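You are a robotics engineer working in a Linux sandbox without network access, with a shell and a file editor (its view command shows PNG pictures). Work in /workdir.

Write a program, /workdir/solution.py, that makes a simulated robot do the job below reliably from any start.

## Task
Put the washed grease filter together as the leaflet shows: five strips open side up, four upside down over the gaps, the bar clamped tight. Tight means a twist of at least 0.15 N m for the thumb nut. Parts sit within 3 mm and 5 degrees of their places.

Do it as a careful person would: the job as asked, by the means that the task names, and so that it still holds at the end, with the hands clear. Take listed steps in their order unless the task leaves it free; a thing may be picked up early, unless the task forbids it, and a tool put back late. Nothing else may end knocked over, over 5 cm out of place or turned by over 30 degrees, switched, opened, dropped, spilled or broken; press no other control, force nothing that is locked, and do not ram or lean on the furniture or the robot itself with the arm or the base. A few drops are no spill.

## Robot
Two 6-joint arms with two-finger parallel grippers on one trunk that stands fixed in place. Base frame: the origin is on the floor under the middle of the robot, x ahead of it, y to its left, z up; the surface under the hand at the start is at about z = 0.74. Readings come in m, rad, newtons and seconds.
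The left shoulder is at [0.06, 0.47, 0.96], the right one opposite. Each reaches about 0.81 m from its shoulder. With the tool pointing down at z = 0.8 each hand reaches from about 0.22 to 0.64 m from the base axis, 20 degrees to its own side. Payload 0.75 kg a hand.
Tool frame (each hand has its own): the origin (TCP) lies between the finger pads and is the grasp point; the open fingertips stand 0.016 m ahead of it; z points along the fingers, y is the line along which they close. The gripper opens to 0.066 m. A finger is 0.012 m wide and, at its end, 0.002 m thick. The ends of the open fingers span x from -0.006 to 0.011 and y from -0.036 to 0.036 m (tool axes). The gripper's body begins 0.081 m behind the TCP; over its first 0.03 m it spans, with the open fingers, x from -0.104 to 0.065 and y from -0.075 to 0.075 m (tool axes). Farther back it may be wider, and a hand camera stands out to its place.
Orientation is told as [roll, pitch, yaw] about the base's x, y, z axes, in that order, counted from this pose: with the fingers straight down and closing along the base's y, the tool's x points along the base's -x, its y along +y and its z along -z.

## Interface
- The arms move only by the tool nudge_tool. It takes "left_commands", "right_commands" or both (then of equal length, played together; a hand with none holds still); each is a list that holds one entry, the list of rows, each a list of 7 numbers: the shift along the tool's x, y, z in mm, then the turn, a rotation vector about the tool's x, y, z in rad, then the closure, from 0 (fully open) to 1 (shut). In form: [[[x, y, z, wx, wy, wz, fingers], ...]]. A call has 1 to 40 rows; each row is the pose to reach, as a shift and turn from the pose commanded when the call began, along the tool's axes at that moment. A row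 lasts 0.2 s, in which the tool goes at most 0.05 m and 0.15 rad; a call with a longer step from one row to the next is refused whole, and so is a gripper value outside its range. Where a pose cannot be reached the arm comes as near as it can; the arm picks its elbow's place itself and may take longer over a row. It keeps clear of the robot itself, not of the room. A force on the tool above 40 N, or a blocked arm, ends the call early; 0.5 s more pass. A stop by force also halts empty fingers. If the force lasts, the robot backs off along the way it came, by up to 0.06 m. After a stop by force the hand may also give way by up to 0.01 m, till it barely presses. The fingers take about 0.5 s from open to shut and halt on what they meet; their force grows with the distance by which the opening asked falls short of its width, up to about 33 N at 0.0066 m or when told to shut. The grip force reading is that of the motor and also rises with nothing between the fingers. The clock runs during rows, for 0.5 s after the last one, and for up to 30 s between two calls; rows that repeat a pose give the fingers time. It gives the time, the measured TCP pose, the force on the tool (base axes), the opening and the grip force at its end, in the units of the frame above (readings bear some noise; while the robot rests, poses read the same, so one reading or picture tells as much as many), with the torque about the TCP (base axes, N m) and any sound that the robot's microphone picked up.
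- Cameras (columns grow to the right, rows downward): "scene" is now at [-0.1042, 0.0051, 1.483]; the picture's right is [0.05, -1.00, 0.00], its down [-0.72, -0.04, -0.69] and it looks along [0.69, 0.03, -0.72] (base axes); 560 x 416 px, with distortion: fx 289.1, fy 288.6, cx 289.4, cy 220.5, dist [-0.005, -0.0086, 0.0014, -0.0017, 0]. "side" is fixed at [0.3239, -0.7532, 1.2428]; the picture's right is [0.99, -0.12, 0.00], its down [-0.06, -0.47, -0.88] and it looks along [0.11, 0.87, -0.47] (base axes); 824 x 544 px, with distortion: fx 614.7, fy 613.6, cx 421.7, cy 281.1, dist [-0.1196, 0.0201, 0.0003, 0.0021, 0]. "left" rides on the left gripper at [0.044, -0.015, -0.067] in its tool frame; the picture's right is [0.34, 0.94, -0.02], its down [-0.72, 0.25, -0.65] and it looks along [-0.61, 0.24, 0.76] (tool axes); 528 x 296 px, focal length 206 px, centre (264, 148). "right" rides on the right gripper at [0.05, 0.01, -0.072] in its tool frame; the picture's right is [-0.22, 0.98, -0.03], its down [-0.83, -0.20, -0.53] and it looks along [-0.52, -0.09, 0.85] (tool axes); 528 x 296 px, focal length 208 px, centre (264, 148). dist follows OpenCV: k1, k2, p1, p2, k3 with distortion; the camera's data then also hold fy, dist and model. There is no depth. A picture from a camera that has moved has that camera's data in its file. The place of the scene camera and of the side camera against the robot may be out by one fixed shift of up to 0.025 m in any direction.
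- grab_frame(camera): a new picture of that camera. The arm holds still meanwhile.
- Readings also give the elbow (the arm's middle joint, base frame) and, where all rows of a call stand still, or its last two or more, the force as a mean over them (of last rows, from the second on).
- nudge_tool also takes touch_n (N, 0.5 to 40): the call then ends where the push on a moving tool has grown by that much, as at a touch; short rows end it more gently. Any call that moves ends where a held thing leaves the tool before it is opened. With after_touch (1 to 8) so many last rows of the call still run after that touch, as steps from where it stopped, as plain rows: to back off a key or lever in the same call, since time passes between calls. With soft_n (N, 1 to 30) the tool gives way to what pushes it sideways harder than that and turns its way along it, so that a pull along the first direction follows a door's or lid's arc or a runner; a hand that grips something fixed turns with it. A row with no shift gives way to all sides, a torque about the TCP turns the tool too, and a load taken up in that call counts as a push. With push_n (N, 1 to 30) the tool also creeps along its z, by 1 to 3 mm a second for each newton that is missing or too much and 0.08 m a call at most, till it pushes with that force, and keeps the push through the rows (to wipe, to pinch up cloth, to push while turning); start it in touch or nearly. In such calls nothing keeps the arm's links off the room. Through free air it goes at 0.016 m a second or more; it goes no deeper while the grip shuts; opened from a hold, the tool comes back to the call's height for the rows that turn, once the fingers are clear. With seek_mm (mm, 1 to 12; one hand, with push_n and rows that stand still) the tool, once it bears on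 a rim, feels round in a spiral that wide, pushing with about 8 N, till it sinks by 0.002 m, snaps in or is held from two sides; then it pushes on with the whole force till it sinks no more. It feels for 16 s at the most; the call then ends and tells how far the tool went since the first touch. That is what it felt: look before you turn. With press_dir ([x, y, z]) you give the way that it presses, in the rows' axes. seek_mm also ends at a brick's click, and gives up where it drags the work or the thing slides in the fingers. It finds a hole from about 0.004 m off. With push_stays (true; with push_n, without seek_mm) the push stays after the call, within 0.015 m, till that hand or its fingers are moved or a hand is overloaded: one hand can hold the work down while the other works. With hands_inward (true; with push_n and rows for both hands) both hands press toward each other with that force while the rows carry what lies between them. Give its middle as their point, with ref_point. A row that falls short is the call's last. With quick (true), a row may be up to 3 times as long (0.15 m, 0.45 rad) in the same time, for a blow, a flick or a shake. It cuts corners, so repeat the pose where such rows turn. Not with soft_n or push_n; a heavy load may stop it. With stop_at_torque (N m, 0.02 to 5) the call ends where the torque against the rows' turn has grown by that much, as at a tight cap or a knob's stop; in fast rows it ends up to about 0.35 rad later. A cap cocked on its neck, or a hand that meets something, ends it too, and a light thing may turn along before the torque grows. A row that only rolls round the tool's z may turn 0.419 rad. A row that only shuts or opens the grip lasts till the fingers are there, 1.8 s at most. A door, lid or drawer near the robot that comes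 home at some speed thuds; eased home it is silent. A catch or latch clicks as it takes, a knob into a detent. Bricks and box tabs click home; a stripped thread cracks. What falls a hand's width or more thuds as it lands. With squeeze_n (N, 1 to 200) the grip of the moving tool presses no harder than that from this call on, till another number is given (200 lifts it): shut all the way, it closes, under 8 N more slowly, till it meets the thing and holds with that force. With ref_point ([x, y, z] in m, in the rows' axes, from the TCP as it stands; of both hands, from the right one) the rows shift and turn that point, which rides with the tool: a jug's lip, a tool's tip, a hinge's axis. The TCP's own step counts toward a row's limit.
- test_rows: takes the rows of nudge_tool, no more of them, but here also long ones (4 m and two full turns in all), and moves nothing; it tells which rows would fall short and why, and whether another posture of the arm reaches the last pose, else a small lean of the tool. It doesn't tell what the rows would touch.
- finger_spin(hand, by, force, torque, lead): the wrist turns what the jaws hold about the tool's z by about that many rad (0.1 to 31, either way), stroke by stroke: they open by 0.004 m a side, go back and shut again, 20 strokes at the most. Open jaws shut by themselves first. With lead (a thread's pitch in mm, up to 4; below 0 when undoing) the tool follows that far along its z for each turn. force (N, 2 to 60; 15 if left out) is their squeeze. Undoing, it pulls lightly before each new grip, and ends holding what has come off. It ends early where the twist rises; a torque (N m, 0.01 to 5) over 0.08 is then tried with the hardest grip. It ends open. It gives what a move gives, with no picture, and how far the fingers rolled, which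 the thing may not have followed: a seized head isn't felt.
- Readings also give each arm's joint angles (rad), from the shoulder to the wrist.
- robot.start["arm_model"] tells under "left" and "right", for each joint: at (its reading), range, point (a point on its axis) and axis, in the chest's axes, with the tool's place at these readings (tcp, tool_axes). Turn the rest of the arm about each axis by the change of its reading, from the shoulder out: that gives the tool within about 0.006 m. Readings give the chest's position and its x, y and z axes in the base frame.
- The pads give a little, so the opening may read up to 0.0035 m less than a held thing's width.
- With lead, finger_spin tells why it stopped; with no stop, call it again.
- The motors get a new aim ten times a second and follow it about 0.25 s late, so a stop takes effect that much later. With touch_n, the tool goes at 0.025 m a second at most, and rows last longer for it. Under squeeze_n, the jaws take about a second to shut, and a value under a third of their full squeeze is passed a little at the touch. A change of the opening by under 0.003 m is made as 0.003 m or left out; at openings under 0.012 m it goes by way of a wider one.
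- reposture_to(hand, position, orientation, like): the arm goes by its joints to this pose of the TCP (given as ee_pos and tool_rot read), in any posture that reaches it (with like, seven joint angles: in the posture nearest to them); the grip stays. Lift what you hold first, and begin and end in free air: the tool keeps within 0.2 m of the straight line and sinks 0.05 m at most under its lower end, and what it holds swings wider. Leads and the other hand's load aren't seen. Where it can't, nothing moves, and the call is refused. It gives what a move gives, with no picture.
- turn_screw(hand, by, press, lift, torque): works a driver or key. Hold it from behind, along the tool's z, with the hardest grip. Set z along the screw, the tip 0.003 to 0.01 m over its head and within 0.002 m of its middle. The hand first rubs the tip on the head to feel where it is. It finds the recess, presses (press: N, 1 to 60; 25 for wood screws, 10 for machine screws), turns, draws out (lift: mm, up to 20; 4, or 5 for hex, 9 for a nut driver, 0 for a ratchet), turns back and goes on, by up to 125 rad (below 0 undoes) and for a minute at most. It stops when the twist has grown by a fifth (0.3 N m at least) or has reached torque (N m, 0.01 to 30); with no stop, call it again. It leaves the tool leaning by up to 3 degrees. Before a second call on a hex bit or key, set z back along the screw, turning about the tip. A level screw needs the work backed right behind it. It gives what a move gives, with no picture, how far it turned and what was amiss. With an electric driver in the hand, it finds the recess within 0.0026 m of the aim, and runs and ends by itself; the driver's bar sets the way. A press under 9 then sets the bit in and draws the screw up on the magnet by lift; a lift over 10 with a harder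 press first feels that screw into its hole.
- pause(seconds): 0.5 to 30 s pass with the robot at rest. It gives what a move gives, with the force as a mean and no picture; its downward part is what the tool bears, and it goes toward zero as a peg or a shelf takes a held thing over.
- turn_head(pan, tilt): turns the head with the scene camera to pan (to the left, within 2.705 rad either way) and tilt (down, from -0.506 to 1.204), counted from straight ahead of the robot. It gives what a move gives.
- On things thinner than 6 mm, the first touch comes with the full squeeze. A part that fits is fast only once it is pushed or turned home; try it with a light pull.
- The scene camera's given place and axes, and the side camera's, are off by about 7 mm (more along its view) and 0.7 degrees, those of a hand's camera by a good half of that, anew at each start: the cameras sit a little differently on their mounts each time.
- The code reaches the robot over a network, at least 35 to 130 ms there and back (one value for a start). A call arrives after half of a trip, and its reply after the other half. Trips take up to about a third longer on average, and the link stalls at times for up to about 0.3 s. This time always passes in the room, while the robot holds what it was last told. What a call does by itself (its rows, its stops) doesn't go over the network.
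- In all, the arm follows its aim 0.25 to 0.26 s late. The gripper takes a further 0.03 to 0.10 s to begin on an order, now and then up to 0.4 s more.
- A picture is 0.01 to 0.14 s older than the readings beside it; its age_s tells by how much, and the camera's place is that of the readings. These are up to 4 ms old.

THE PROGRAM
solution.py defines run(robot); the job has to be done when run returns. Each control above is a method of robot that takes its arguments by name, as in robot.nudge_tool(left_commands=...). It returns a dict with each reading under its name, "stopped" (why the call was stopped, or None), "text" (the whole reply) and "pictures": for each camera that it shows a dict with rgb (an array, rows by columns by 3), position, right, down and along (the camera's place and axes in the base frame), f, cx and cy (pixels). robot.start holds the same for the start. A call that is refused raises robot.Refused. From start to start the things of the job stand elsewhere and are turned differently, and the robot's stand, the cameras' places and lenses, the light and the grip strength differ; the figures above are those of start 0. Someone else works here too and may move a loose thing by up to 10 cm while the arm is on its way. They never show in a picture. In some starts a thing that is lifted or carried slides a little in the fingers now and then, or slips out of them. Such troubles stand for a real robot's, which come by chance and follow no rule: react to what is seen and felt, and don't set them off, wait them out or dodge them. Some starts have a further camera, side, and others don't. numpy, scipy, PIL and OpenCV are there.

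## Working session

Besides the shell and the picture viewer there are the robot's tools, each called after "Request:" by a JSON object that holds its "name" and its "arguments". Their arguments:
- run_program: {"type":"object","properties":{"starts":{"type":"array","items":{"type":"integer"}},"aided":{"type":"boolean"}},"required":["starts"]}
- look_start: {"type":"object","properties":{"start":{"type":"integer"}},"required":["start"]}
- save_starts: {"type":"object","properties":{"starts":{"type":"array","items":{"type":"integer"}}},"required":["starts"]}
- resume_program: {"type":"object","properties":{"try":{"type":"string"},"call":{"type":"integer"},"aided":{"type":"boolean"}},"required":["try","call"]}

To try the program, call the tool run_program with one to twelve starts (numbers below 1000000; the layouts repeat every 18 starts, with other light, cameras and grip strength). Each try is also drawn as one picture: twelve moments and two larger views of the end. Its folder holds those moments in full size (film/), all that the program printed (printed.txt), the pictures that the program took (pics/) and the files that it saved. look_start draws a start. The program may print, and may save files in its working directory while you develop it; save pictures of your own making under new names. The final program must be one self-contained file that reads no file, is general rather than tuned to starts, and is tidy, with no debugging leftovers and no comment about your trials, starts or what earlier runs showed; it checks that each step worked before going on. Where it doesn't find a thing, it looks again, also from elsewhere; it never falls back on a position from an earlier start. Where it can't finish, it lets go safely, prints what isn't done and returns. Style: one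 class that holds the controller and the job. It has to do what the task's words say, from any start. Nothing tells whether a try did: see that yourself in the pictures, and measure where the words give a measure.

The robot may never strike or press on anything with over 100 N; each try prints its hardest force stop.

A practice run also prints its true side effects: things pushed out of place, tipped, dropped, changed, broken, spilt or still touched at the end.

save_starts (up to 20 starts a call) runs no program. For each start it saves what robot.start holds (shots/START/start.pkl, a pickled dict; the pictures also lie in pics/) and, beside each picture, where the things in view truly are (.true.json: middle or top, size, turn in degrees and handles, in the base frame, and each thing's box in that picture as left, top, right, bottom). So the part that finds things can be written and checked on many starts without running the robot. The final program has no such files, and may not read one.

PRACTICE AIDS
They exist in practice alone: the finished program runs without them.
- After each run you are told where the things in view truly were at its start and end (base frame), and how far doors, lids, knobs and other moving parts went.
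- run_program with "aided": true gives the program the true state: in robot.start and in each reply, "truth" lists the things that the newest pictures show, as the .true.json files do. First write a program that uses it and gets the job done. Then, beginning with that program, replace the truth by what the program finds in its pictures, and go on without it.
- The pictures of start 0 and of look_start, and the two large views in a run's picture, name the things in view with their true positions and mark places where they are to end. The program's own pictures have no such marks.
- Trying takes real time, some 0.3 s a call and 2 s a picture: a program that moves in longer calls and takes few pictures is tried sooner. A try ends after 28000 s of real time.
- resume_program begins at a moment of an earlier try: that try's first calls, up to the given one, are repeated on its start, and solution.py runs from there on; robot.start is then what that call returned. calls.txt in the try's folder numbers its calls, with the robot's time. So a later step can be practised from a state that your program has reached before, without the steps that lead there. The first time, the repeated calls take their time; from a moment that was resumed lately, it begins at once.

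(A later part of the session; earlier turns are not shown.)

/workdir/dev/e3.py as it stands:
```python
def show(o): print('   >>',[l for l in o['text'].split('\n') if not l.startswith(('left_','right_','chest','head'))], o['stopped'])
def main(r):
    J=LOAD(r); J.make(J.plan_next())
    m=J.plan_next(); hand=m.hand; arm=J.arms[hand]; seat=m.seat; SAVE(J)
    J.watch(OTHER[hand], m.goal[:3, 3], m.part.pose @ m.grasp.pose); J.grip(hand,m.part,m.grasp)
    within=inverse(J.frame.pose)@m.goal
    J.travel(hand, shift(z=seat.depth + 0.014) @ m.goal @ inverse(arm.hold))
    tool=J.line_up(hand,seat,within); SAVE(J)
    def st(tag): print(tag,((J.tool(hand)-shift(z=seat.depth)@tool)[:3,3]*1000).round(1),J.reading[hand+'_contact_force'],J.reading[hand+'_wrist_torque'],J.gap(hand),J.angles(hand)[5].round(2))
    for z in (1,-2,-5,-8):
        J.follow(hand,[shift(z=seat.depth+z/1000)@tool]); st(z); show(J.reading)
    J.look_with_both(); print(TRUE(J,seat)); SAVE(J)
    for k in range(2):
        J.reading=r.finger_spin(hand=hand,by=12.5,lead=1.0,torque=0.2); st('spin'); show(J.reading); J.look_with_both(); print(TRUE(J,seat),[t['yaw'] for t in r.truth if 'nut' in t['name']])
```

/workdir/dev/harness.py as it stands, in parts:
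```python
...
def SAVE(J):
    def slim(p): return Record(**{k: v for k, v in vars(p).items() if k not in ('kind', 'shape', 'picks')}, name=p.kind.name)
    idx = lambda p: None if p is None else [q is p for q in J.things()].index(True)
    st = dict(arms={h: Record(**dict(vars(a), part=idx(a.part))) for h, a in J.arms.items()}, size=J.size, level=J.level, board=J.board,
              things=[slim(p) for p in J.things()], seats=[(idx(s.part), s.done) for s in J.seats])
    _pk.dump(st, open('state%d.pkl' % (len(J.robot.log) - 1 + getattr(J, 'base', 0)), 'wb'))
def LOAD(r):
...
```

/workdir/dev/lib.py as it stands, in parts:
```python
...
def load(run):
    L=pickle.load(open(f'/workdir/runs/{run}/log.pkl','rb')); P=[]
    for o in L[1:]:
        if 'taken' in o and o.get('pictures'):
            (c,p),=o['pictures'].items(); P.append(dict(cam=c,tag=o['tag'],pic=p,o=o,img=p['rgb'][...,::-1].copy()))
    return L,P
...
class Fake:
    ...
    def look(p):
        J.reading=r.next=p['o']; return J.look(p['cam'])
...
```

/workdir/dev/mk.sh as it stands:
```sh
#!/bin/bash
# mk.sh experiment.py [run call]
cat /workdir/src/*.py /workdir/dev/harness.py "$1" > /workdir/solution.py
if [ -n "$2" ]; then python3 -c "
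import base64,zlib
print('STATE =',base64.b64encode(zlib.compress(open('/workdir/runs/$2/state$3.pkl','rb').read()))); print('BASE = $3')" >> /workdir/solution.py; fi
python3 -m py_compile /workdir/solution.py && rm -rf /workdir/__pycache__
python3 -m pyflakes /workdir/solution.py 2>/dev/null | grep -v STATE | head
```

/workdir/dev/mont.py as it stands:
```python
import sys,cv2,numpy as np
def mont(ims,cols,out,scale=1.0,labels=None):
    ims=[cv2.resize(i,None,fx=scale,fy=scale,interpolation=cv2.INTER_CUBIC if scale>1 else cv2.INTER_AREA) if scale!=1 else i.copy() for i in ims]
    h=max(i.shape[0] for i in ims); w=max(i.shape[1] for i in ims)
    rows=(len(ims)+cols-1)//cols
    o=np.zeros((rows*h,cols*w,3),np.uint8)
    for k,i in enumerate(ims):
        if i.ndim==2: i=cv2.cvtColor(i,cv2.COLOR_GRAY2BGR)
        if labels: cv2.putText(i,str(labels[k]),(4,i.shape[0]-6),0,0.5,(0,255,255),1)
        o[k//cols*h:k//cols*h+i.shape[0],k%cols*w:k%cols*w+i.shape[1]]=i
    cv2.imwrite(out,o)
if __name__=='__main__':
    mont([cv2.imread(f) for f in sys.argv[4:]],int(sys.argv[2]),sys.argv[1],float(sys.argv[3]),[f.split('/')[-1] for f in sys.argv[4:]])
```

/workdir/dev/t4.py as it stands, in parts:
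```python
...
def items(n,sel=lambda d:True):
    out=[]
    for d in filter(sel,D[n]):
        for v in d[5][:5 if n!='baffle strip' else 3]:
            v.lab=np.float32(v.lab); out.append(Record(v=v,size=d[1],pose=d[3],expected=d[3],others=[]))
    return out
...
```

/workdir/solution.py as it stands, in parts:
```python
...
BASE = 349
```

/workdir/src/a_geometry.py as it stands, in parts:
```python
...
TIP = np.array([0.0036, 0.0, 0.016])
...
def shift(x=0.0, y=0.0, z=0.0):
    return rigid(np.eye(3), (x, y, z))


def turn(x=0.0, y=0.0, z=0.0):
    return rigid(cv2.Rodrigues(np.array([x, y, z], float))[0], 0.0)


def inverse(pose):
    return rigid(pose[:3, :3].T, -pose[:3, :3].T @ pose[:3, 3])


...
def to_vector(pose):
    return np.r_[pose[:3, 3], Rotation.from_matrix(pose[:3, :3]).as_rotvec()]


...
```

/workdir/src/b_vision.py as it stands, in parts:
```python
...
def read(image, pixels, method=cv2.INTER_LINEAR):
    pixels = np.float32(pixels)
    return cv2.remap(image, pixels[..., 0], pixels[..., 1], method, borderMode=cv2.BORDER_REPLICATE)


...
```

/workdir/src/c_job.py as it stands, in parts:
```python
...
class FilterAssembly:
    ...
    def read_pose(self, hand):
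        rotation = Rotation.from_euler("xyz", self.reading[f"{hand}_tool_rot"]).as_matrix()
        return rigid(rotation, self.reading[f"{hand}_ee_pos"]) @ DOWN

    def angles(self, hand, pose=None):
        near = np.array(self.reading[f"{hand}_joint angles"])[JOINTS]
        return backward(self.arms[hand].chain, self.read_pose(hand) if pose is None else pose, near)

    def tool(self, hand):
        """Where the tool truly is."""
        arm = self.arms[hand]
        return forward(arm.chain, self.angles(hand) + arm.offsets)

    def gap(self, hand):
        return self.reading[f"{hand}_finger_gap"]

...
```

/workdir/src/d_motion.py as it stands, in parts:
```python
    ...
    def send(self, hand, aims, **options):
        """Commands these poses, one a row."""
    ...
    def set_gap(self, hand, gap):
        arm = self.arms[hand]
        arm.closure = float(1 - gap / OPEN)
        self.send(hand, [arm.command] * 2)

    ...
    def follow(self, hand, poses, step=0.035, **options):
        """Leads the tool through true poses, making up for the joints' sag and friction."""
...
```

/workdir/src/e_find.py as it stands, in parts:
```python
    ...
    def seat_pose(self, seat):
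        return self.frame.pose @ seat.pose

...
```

Request:
{"name": "resume_program", "arguments": {"try": "011_start0", "call": 349, "aided": true}}

```text
start 0: the program ran to its end; ended at 587 s after 0 calls; force stops 0; side effects: none; picture: runs/012_start0/film.png
truly, at the start (base frame, m): filter frame middle [0.458, 0.046, 0.774], turned -82.0 degrees; baffle strip middle [0.463, 0.223, 0.76], turned -84.0 degrees; baffle strip middle [0.455, 0.276, 0.76], turned 96.0 degrees; baffle strip middle [0.466, 0.328, 0.76], turned 89.0 degrees; baffle strip middle [0.549, 0.415, 0.76], turned -161.0 degrees; baffle strip middle [0.473, 0.478, 0.757], turned -27.0 degrees; baffle strip middle [0.452, -0.143, 0.76], turned 91.0 degrees; baffle strip middle [0.451, -0.199, 0.76], turned 93.0 degrees; baffle strip middle [0.453, -0.247, 0.76], turned 91.0 degrees; baffle strip middle [0.463, -0.304, 0.76], turned 100.0 degrees; clamp bar middle [0.34, 0.198, 0.764], turned 80.0 degrees; thumb nut middle [0.305, 0.308, 0.76], turned 159.0 degrees; thumb nut middle [0.289, -0.217, 0.76], turned 142.0 degrees; filter parts board middle [0.43, 0.05, 0.746], turned -91.0 degrees; leaflet middle [0.741, 0.104, 0.873], turned -82.0 degrees
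truly, at the end (base frame, m): filter frame middle [0.433, -0.075, 0.774], turned -82.0 degrees; baffle strip middle [0.427, -0.03, 0.762], turned -82.0 degrees; baffle strip middle [0.433, -0.074, 0.762], turned 98.0 degrees; baffle strip middle [0.419, 0.014, 0.762], turned 98.0 degrees; baffle strip middle [0.446, -0.164, 0.762], turned 98.0 degrees; baffle strip middle [0.439, -0.119, 0.762], turned -82.0 degrees; baffle strip middle [0.443, -0.142, 0.77], turned 99.0 degrees; baffle strip middle [0.437, -0.098, 0.77], turned 98.0 degrees; baffle strip middle [0.431, -0.051, 0.77], turned 98.0 degrees; baffle strip middle [0.424, -0.007, 0.77], turned 98.0 degrees; clamp bar middle [0.34, 0.198, 0.764], turned 80.0 degrees; thumb nut middle [0.305, 0.308, 0.76], turned 159.0 degrees; thumb nut middle [0.289, -0.217, 0.76], turned 142.0 degrees; filter parts board middle [0.43, 0.05, 0.746], turned -91.0 degrees; leaflet middle [0.741, 0.104, 0.873], turned -82.0 degrees
MOVE bar left cost 1.7 lean -0.48 [0. 0. 8.] seat 0 call 1
Traceback (most recent call last):
  File "solution.py", line 1533, in run
    main(r)
    ~~~~^^^
  File "solution.py", line 1579, in main
    J=LOAD(r); J.make(J.plan_next())
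               ~~~~~~^^^^^^^^^^^^^^^
  File "solution.py", line 1495, in make
    DEBUG('MOVE', part.kind.name, hand, 'cost %.1f lean %.2f' % (move.cost, move.grasp.lean), (apply(move.grasp.pose, TIP) * 1000).round(), 'seat %.0f' % (seat.pose[0, 3] * 1000) if seat else move.goal[:2, 3], 'call', len(self.robot.log)); SAVE(self)  #D
                                                                                                                                                                                                                                                ~~~~^^^^^^
  File "solution.py", line 1565, in SAVE
    things=[slim(p) for p in J.things()], seats=[(idx(s.part), s.done) for s in J.seats])
            ~~~~^^^
  File "solution.py", line 1562, in slim
    def slim(p): return Record(**{k: v for k, v in vars(p).items() if k not in ('kind', 'shape', 'picks')}, name=p.kind.name)
                        ~~~~~~^^^^^^^^^^^^^^^^^^^^^^^^^^^^^^^^^^^^^^^^^^^^^^^^^^^^^^^^^^^^^^^^^^^^^^^^^^^^^^^^^^^^^^^^^^^^^^^
TypeError: types.SimpleNamespace() got multiple values for keyword argument 'name'

calls 1 pics 0 real 0 cpu 0 robot 587
```

```bash
cd /workdir && sed -i "s/('kind', 'shape', 'picks')/('kind', 'shape', 'picks', 'name')/" dev/harness.py && dev/mk.sh dev/e3.py 011_start0 349; python3 -m pyflakes --version
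```

```text
python3.13: No module named pyflakes
```

Request:
{"name": "resume_program", "arguments": {"try": "011_start0", "call": 349, "aided": true}}

```text
start 0: the program ran to its end; ended at 767 s after 55 calls; force stops 0; side effects: filter nut1 is still touched; picture: runs/013_start0/film.png
truly, at the start (base frame, m): filter frame middle [0.458, 0.046, 0.774], turned -82.0 degrees; baffle strip middle [0.463, 0.223, 0.76], turned -84.0 degrees; baffle strip middle [0.455, 0.276, 0.76], turned 96.0 degrees; baffle strip middle [0.466, 0.328, 0.76], turned 89.0 degrees; baffle strip middle [0.549, 0.415, 0.76], turned -161.0 degrees; baffle strip middle [0.473, 0.478, 0.757], turned -27.0 degrees; baffle strip middle [0.452, -0.143, 0.76], turned 91.0 degrees; baffle strip middle [0.451, -0.199, 0.76], turned 93.0 degrees; baffle strip middle [0.453, -0.247, 0.76], turned 91.0 degrees; baffle strip middle [0.463, -0.304, 0.76], turned 100.0 degrees; clamp bar middle [0.34, 0.198, 0.764], turned 80.0 degrees; thumb nut middle [0.305, 0.308, 0.76], turned 159.0 degrees; thumb nut middle [0.289, -0.217, 0.76], turned 142.0 degrees; filter parts board middle [0.43, 0.05, 0.746], turned -91.0 degrees; leaflet middle [0.741, 0.104, 0.873], turned -82.0 degrees
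truly, at the end (base frame, m): filter frame middle [0.433, -0.074, 0.774], turned -82.0 degrees; baffle strip middle [0.427, -0.03, 0.762], turned -82.0 degrees; baffle strip middle [0.433, -0.074, 0.762], turned 98.0 degrees; baffle strip middle [0.419, 0.014, 0.762], turned 98.0 degrees; baffle strip middle [0.446, -0.164, 0.762], turned 98.0 degrees; baffle strip middle [0.439, -0.119, 0.762], turned -82.0 degrees; baffle strip middle [0.443, -0.142, 0.77], turned 99.0 degrees; baffle strip middle [0.437, -0.098, 0.77], turned 98.0 degrees; baffle strip middle [0.43, -0.051, 0.77], turned 98.0 degrees; baffle strip middle [0.424, -0.007, 0.77], turned 98.0 degrees; clamp bar middle [0.434, -0.075, 0.791], turned 98.0 degrees; thumb nut middle [0.305, 0.308, 0.76], turned 159.0 degrees; thumb nut middle [0.451, -0.192, 0.796], turned -12.0 degrees; filter parts board middle [0.43, 0.05, 0.746], turned -91.0 degrees; leaflet middle [0.741, 0.104, 0.873], turned -82.0 degrees
MOVE bar left cost 1.7 lean -0.48 [0. 0. 8.] seat 0 call 1
   found err [-0.6 -0.  -0.2] tilt 0/0 0.80
   settle 2 [1.3 0.1 0.2]
   down [ 0.1 -0.5  1.2]
   gap 12.4 of 11.9 33.2
   hold 0.54 246 [ -0.9  -0.2  -1.4 -42.   -2.6   8.1] err [-0.4 -0.4  0.1] tilt 2/1
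   frame 0.70 0.66 474 [ 0.6 -0.  -0.   2.2 -1.8  1.6]
   settle 5 [ 0.8  0.8 -0.4  0.7  0.8  0. ]
   in [-0.4  0.5 -2.4] [-3.4, 5.5, 1.8]
   in [ 0.5 -1.1  4.6] [-0.8, 1.2, 6.5]
   frame 0.73 0.68 439 [-0.   0.4  0.2 -0.4 -1.7 -2.7]
   seated [0.68 0.67] [-0.4 -1.2  1.5 -6.6  1.3 -0.3] [ -0.5  -0.9   2.9 -52.   -2.4  -1.8] err [ 0.1  0.8 -0.4] tilt 0/0 TRUE [-1.1 -0.8 39. ]
   found err [ 1.  -2.  -0.3] tilt 0/0 0.76
   settle 2 [0.3 0.7 0.7]
   down [-0.6  1.4 -0.4]
   gap 22.5 of 23.6 32.3
   hold 0.70 38 [ 0.5  0.  -0.2  1.8 -2.5  0.1] err [ 0.6 -1.3 -0.5] tilt 1/1
   frame 0.72 0.70 203 [-0.6  0.   0.2 -0.3 -0.1  0.2]
   settle 3 [ 0.1 -0.2 -0.2  0.1 -0.2 -0.1]
1 [-1.5 -0.3 -0.2] [-2.8, -2.5, 2.1] [-0.09, 0.06, -0.04] 0.0225 0.03
   >> ['t: 655.5', "right joints allow a turn about the tool's z of: [2.967, -2.967]"] None
-2 [-0.7 -0.1 -1.2] [-4.8, -3.4, 4.9] [-0.09, 0.11, -0.14] 0.0225 0.02
   >> ['t: 656.3', "right joints allow a turn about the tool's z of: [2.967, -2.967]"] None
-5 [ 0.4  0.  -5.2] [0.0, 0.3, 1.7] [-0.03, 0.04, 0.07] 0.0225 0.02
   >> ['t: 657.1', "right joints allow a turn about the tool's z of: [2.967, -2.967]"] None
-8 [ 0.2 -0.6 -6.6] [1.9, 0.3, 8.2] [-0.19, 0.18, 0.18] 0.0223 0.02
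   >> ['t: 657.9', "right joints allow a turn about the tool's z of: [2.967, -2.967]"] None
TRUE [ 0.2  0.5 44. ]
spin [ -2.7   0.3 -17.3] [0.4, 0.1, 5.4] [0.31, 0.0, 0.14] 0.066 3.05
   >> ['t: 730.6', 'fingers rolled: 2.635', 'strokes: 4'] None
TRUE [ 1.2  0.3 44. ] [159.0, -12.0]
spin [ -3.1  -2.6 -14.9] [3.2, 3.0, -0.3] [-0.2, -0.05, 0.19] 0.0228 3.05
   >> ['t: 767.0', 'fingers rolled: 0.052', 'strokes: 3', 'stopped: the arm has no room for the strokes'] the arm has no room for the strokes
TRUE [ 0.1 -0.5 44. ] [159.0, -12.0]
calls 56 pics 17 real 195 cpu 3 robot 767
```

```bash
cd /workdir && export OMP_NUM_THREADS=1 && cat > dev/t8.py <<'E'
from lib import *
L,P=load('013_start0')
for p in P[-8:]: print(p['cam'],[(t['centre'],t['yaw'],t['tilt'],t['size']) for t in p['o']['truth'] if 'nut' in t['name'] and t['centre'][1]<0])
ims=[cv2.resize(p['img'][y:y+150,x:x+200],None,fx=2.4,fy=2.4,interpolation=cv2.INTER_CUBIC) for p in P[-8:] for x,y in [(170,30) if p['cam']=='right' else (160,10)]]
cv2.imwrite('v/a.png',np.uint8(255*(np.vstack([np.hstack(ims[::2]),np.hstack(ims[1::2])])/255)**.6))
print([{k:v for k,v in t.items() if k!='box'} for t in P[-1]['o']['truth'] if 'nut' in t['name']])
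E
python3 dev/t8.py; tail -14 runs/013_start0/calls.txt | tr '\n' ';'; ls runs/013_start0
```

```text
left [([0.446, -0.194, 0.814], 129.0, 1, [0.024, 0.023, 0.015])]
right [([0.446, -0.194, 0.814], 129.0, 1, [0.024, 0.023, 0.015])]
left [([0.45, -0.192, 0.796], 130.0, 0, [0.024, 0.023, 0.015])]
right [([0.45, -0.192, 0.796], 130.0, 0, [0.024, 0.023, 0.015])]
left [([0.45, -0.191, 0.796], -12.0, 0, [0.024, 0.023, 0.015])]
right [([0.45, -0.191, 0.796], -12.0, 0, [0.024, 0.023, 0.015])]
left [([0.451, -0.192, 0.796], -12.0, 0, [0.024, 0.023, 0.015])]
right [([0.451, -0.192, 0.796], -12.0, 0, [0.024, 0.023, 0.015])]
[{'name': 'thumb nut', 'centre': [0.305, 0.308, 0.76], 'size': [0.024, 0.023, 0.015], 'yaw': 159.0, 'tilt': 0, 'foot_top_z': [0.752, 0.767]}, {'name': 'thumb nut', 'centre': [0.451, -0.192, 0.796], 'size': [0.024, 0.023, 0.015], 'yaw': -12.0, 'tilt': 0, 'foot_top_z': [0.788, 0.804]}]
391 653.4 s nudge_tool;392 654.7 s nudge_tool;393 655.5 s nudge_tool;394 656.3 s nudge_tool;395 657.1 s nudge_tool;396 657.9 s nudge_tool;397 658.0 s grab_frame;398 658.1 s grab_frame;399 730.6 s finger_spin;400 730.7 s grab_frame;401 730.9 s grab_frame;402 767.0 s finger_spin;403 767.1 s grab_frame;404 767.2 s grab_frame;cal.pkl
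calls.txt
film
film.png
log.pkl
pics
printed.txt
solution.py
state349.pkl
state378.pkl
state392.pkl
state398.pkl
```

View /workdir/v/a.png

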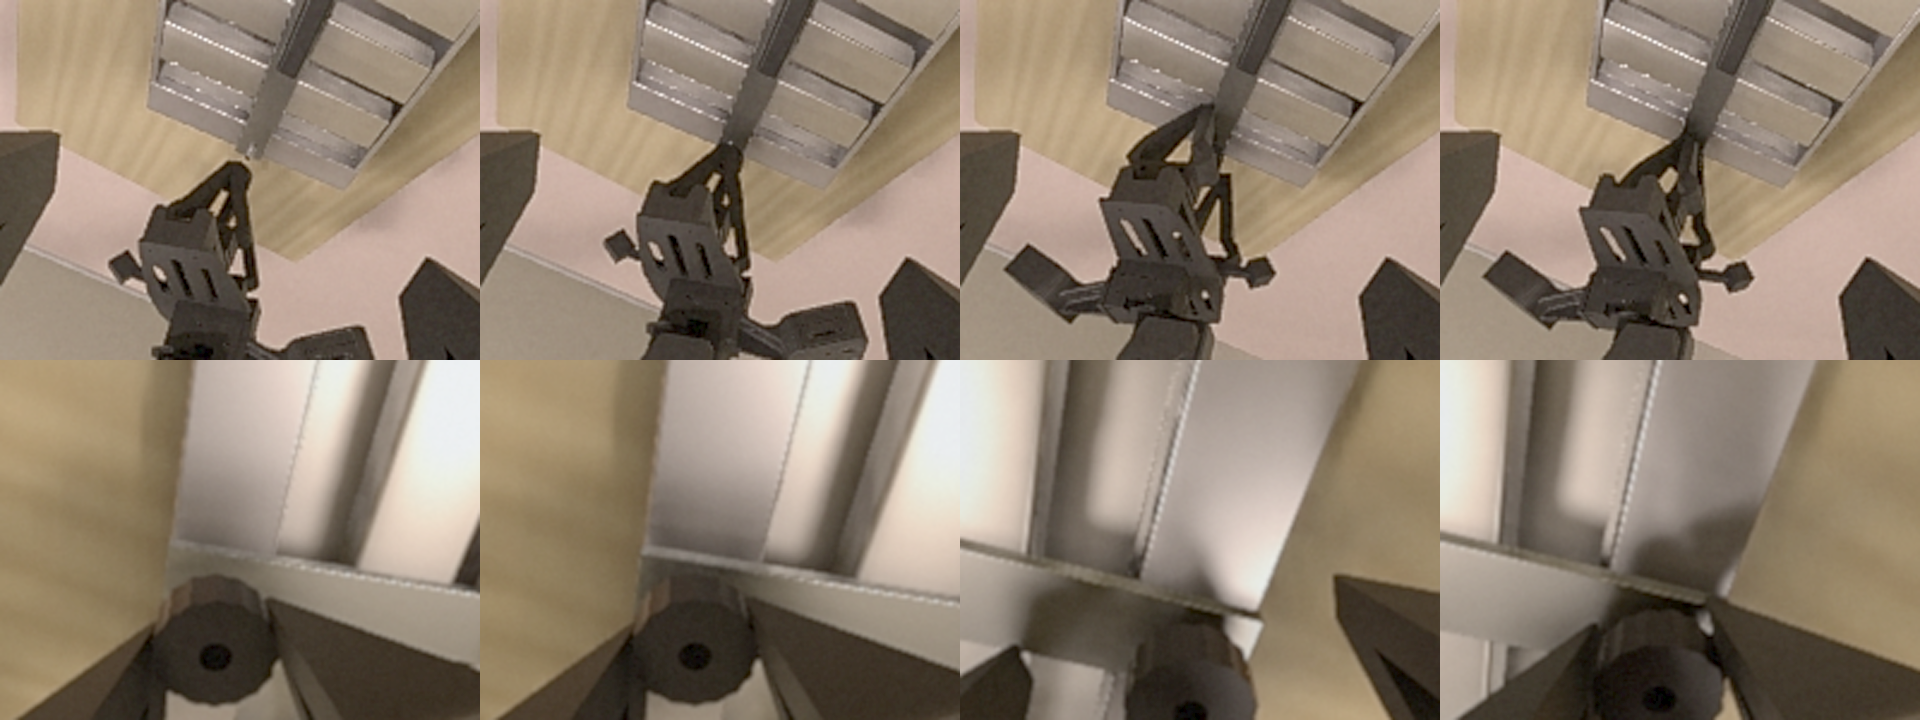

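```bash
cd /workdir && cat > dev/e3.py <<'E'
def show(o): return [l for l in o['text'].split('\n') if not l.startswith(('left','right','chest','head','t:'))]
def main(r):
    J=LOAD(r); hand='right'; arm=J.arms[hand]; seat=J.seats[-2]
    axis=J.seat_pose(seat)[:3,3]; base=J.tool(hand)
    def st(tag,pic=False):
        if pic: J.look('left')
        print(tag,((J.tool(hand)@shift(*TIP)-J.seat_pose(seat))[:3,3]*1000).round(1),J.reading[hand+'_contact_force'][2],J.reading[hand+'_wrist_torque'][2],J.gap(hand),'j6 %.2f lag %.3f'%(J.angles(hand)[5],to_vector(inverse(J.read_pose(hand))@arm.command)[5]),show(J.reading),
          [(t['foot_top_z'],t['centre'][2],t['yaw']) if 'nut' in t['name'] else t['yaw'] for t in r.truth if ('nut' in t['name'] and t['centre'][1]<0) or 'frame' in t['name']] if pic else '',len(r.log)-1+BASE)
    def at(a,z): return shift(*axis)@turn(z=-a)@shift(*-axis)@shift(z=z)@base
    z=0; a=0
    for k in range(9):
        try:
            J.follow(hand,[at(b,z-0.002) for b in np.arange(a,2.8,0.13)],stop_at_torque=0.2)
        except Setback as e:
            st('stop',1); SAVE(J); J.reading=r.pause(seconds=1); st('pause'); break
        st('turn',1); SAVE(J)
        J.set_gap(hand,0.034); z-=0.0007
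        J.follow(hand,[at(b,z) for b in np.arange(2.8,-2.8,-0.13)]); a=-2.7
        J.set_gap(hand,0)
E
dev/mk.sh dev/e3.py 013_start0 398
```

```text
(no output)
```

Request:
{"name": "resume_program", "arguments": {"try": "013_start0", "call": 398, "aided": true}}

```text
start 0: the program ran to its end; ended at 850 s after 65 calls; force stops 0; side effects: filter nut1 is still touched; picture: runs/014_start0/film.png
truly, at the start (base frame, m): filter frame middle [0.458, 0.046, 0.774], turned -82.0 degrees; baffle strip middle [0.463, 0.223, 0.76], turned -84.0 degrees; baffle strip middle [0.455, 0.276, 0.76], turned 96.0 degrees; baffle strip middle [0.466, 0.328, 0.76], turned 89.0 degrees; baffle strip middle [0.549, 0.415, 0.76], turned -161.0 degrees; baffle strip middle [0.473, 0.478, 0.757], turned -27.0 degrees; baffle strip middle [0.452, -0.143, 0.76], turned 91.0 degrees; baffle strip middle [0.451, -0.199, 0.76], turned 93.0 degrees; baffle strip middle [0.453, -0.247, 0.76], turned 91.0 degrees; baffle strip middle [0.463, -0.304, 0.76], turned 100.0 degrees; clamp bar middle [0.34, 0.198, 0.764], turned 80.0 degrees; thumb nut middle [0.305, 0.308, 0.76], turned 159.0 degrees; thumb nut middle [0.289, -0.217, 0.76], turned 142.0 degrees; filter parts board middle [0.43, 0.05, 0.746], turned -91.0 degrees; leaflet middle [0.741, 0.104, 0.873], turned -82.0 degrees
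truly, at the end (base frame, m): filter frame middle [0.434, -0.074, 0.774], turned -82.0 degrees; baffle strip middle [0.428, -0.03, 0.762], turned -82.0 degrees; baffle strip middle [0.433, -0.074, 0.762], turned 98.0 degrees; baffle strip middle [0.42, 0.014, 0.762], turned 98.0 degrees; baffle strip middle [0.445, -0.164, 0.762], turned 98.0 degrees; baffle strip middle [0.439, -0.119, 0.762], turned -82.0 degrees; baffle strip middle [0.443, -0.143, 0.77], turned 98.0 degrees; baffle strip middle [0.437, -0.098, 0.77], turned 98.0 degrees; baffle strip middle [0.431, -0.051, 0.77], turned 98.0 degrees; baffle strip middle [0.424, -0.007, 0.77], turned 98.0 degrees; clamp bar middle [0.434, -0.075, 0.791], turned 98.0 degrees; thumb nut middle [0.305, 0.308, 0.76], turned 159.0 degrees; thumb nut middle [0.45, -0.192, 0.791], turned 83.0 degrees; filter parts board middle [0.43, 0.05, 0.746], turned -91.0 degrees; leaflet middle [0.741, 0.104, 0.873], turned -82.0 degrees
turn [ 0.5 -0.8 13. ] -0.5 0.12 0.0223 j6 2.75 lag 0.004 [] [-82.0, ([0.788, 0.804], 0.796, -25.0)] 401
turn [-0.1 -2.7 10.1] -0.3 0.15 0.0216 j6 2.78 lag 0.004 [] [-81.0, ([0.787, 0.803], 0.795, 18.0)] 410
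turn [ 0.2 -2.3  9.2] 0.2 0.08 0.0219 j6 2.78 lag 0.001 [] [-82.0, ([0.787, 0.802], 0.794, 56.0)] 419
turn [-1.  -1.9  8.2] -0.2 0.07 0.0221 j6 2.79 lag -0.005 [] [-82.0, ([0.786, 0.801], 0.793, 94.0)] 428
turn [-0.6 -2.   7.1] 0.0 0.08 0.0225 j6 2.78 lag 0.003 [] [-82.0, ([0.785, 0.8], 0.793, 135.0)] 437
turn [-0.7 -1.9  6. ] 0.0 0.08 0.0228 j6 2.78 lag -0.002 [] [-82.0, ([0.784, 0.799], 0.792, 177.0)] 446
turn [-0.3 -1.   6.6] -0.4 0.11 0.0228 j6 2.78 lag 0.002 [] [-82.0, ([0.783, 0.799], 0.791, -141.0)] 455
stop [1.6 1.5 5.5] 0.1 -0.38 0.0219 j6 -0.23 lag -0.002 ['stopped in row 20 (right hand): the torque grew by the amount asked; the commanded pose is now the measured one'] [-82.0, ([0.783, 0.798], 0.791, 83.0)] 462
pause [1.6 1.4 5.4] 0.6 -0.26 0.0216 j6 -0.24 lag 0.006 []  463
calls 66 pics 8 real 264 cpu 1 robot 850
```

```bash
cd /workdir && python3 - <<'E'
s=open('dev/e3.py').read()
s=s[:s.index("    z=0; a=0")]+'''    arm.command=J.read_pose(hand)
    for k in range(26):
        J.send(hand,[arm.command@turn(z=0.025 if k<16 else 0.1)]); st(k,k%2)
    J.set_gap(hand,0.034); st('open',1)
'''
open('dev/e4.py','w').write(s)
E
dev/mk.sh dev/e4.py 014_start0 462
```

```text
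(no output)
```

Request:
{"name": "resume_program", "arguments": {"try": "014_start0", "call": 462, "aided": true}}

```text
start 0: the program ran to its end; ended at 872 s after 38 calls; force stops 0; side effects: the hand isn't clear of filter frame; picture: runs/015_start0/film.png
truly, at the start (base frame, m): filter frame middle [0.458, 0.046, 0.774], turned -82.0 degrees; baffle strip middle [0.463, 0.223, 0.76], turned -84.0 degrees; baffle strip middle [0.455, 0.276, 0.76], turned 96.0 degrees; baffle strip middle [0.466, 0.328, 0.76], turned 89.0 degrees; baffle strip middle [0.549, 0.415, 0.76], turned -161.0 degrees; baffle strip middle [0.473, 0.478, 0.757], turned -27.0 degrees; baffle strip middle [0.452, -0.143, 0.76], turned 91.0 degrees; baffle strip middle [0.451, -0.199, 0.76], turned 93.0 degrees; baffle strip middle [0.453, -0.247, 0.76], turned 91.0 degrees; baffle strip middle [0.463, -0.304, 0.76], turned 100.0 degrees; clamp bar middle [0.34, 0.198, 0.764], turned 80.0 degrees; thumb nut middle [0.305, 0.308, 0.76], turned 159.0 degrees; thumb nut middle [0.289, -0.217, 0.76], turned 142.0 degrees; filter parts board middle [0.43, 0.05, 0.746], turned -91.0 degrees; leaflet middle [0.741, 0.104, 0.873], turned -82.0 degrees
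truly, at the end (base frame, m): filter frame middle [0.428, -0.065, 0.774], turned -85.0 degrees; baffle strip middle [0.424, -0.021, 0.762], turned -85.0 degrees; baffle strip middle [0.428, -0.066, 0.762], turned 95.0 degrees; baffle strip middle [0.419, 0.024, 0.762], turned 95.0 degrees; baffle strip middle [0.436, -0.155, 0.762], turned 95.0 degrees; baffle strip middle [0.431, -0.111, 0.762], turned -85.0 degrees; baffle strip middle [0.434, -0.135, 0.77], turned 95.0 degrees; baffle strip middle [0.431, -0.089, 0.77], turned 96.0 degrees; baffle strip middle [0.427, -0.044, 0.77], turned 95.0 degrees; baffle strip middle [0.422, 0.001, 0.77], turned 95.0 degrees; clamp bar middle [0.429, -0.066, 0.791], turned 95.0 degrees; thumb nut middle [0.305, 0.308, 0.76], turned 159.0 degrees; thumb nut middle [0.439, -0.184, 0.791], turned 68.0 degrees; filter parts board middle [0.43, 0.05, 0.746], turned -91.0 degrees; leaflet middle [0.741, 0.104, 0.873], turned -82.0 degrees
.2 0.0 0.0216 j6 -0.23 lag 0.027 []  463
1 [1.1 1.2 5.4] 0.7 0.36 0.0219 j6 -0.22 lag 0.040 [] [-82.0, ([0.783, 0.798], 0.791, 82.0)] 465
2 [0.6 1.3 5.4] -0.1 0.43 0.0219 j6 -0.20 lag 0.053 []  466
3 [0.9 1.3 5.3] 1.4 0.44 0.0219 j6 -0.17 lag 0.047 [] [-82.0, ([0.783, 0.798], 0.791, 81.0)] 468
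4 [0.9 1.3 5.3] 1.2 0.52 0.0219 j6 -0.16 lag 0.052 []  469
5 [0.9 1.2 5.3] 1.6 0.54 0.0219 j6 -0.13 lag 0.052 [] [-82.0, ([0.783, 0.798], 0.791, 79.0)] 471
6 [1.1 1.3 5.3] 3.7 0.52 0.0219 j6 -0.10 lag 0.048 []  472
7 [1.  1.3 5.3] 2.7 0.59 0.0219 j6 -0.08 lag 0.052 [] [-82.0, ([0.783, 0.798], 0.791, 76.0)] 474
8 [0.8 1.3 5.3] 0.2 0.46 0.0219 j6 -0.05 lag 0.044 []  475
9 [0.7 1.2 5.3] 1.3 0.54 0.0219 j6 -0.03 lag 0.050 [] [-82.0, ([0.783, 0.798], 0.791, 75.0)] 477
10 [0.4 1.3 5.3] 0.2 0.61 0.0219 j6 -0.01 lag 0.056 []  478
11 [0.7 1.4 5.3] 2.0 0.55 0.0221 j6 0.02 lag 0.053 [] [-83.0, ([0.783, 0.798], 0.791, 73.0)] 480
12 [0.2 1.4 5.3] 0.5 0.62 0.0221 j6 0.04 lag 0.051 []  481
13 [0.6 1.2 5.4] 3.8 0.57 0.0221 j6 0.07 lag 0.051 [] [-83.0, ([0.783, 0.798], 0.791, 72.0)] 483
14 [0.7 1.2 5.4] 1.6 0.62 0.0221 j6 0.09 lag 0.054 []  484
15 [1.  1.2 5.4] 1.8 0.62 0.0223 j6 0.12 lag 0.050 [] [-83.0, ([0.783, 0.798], 0.791, 71.0)] 486
16 [1.  1.3 5.4] 0.0 0.48 0.0225 j6 0.23 lag 0.045 []  487
17 [1.7 1.4 5.5] 3.1 0.36 0.0223 j6 0.33 lag 0.040 [] [-83.0, ([0.783, 0.798], 0.791, 70.0)] 489
18 [3.  0.6 5.1] 1.3 0.29 0.0216 j6 0.43 lag 0.038 []  490
19 [1.8 0.9 5.3] -0.4 0.33 0.0214 j6 0.52 lag 0.040 [] [-84.0, ([0.783, 0.798], 0.791, 69.0)] 492
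20 [1.3 0.8 5.3] -0.7 0.39 0.0214 j6 0.63 lag 0.040 []  493
21 [ 2.4 -0.3  5.3] 1.7 0.12 0.0202 j6 0.73 lag 0.027 [] [-84.0, ([0.783, 0.798], 0.791, 68.0)] 495
22 [ 3.2 -1.7  5.3] 2.2 0.2 0.0191 j6 0.83 lag 0.027 []  496
23 [ 3.9 -2.7  5.4] 5.8 0.19 0.0184 j6 0.93 lag 0.026 [] [-84.0, ([0.783, 0.798], 0.791, 69.0)] 498
24 [ 4.7 -3.5  5.3] 4.7 0.02 0.0173 j6 1.03 lag 0.025 []  499
Traceback (most recent call last):
  File "solution.py", line 1533, in run
    main(r)
    ~~~~^^^
  File "solution.py", line 1588, in main
    J.send(hand,[arm.command@turn(z=0.025 if k<16 else 0.1)]); st(k,k%2)
    ~~~~~~^^^^^^^^^^^^^^^^^^^^^^^^^^^^^^^^^^^^^^^^^^^^^^^^^^^
  File "solution.py", line 908, in send
    raise Setback(f"the {hand} arm stopped short: {trouble}")
<run_path>.Setback: the right arm stopped short: stopped in row 1 (right hand): the held thing left the tool; the commanded pose is now the measured one

calls 39 pics 12 real 63 cpu 0 robot 872
```

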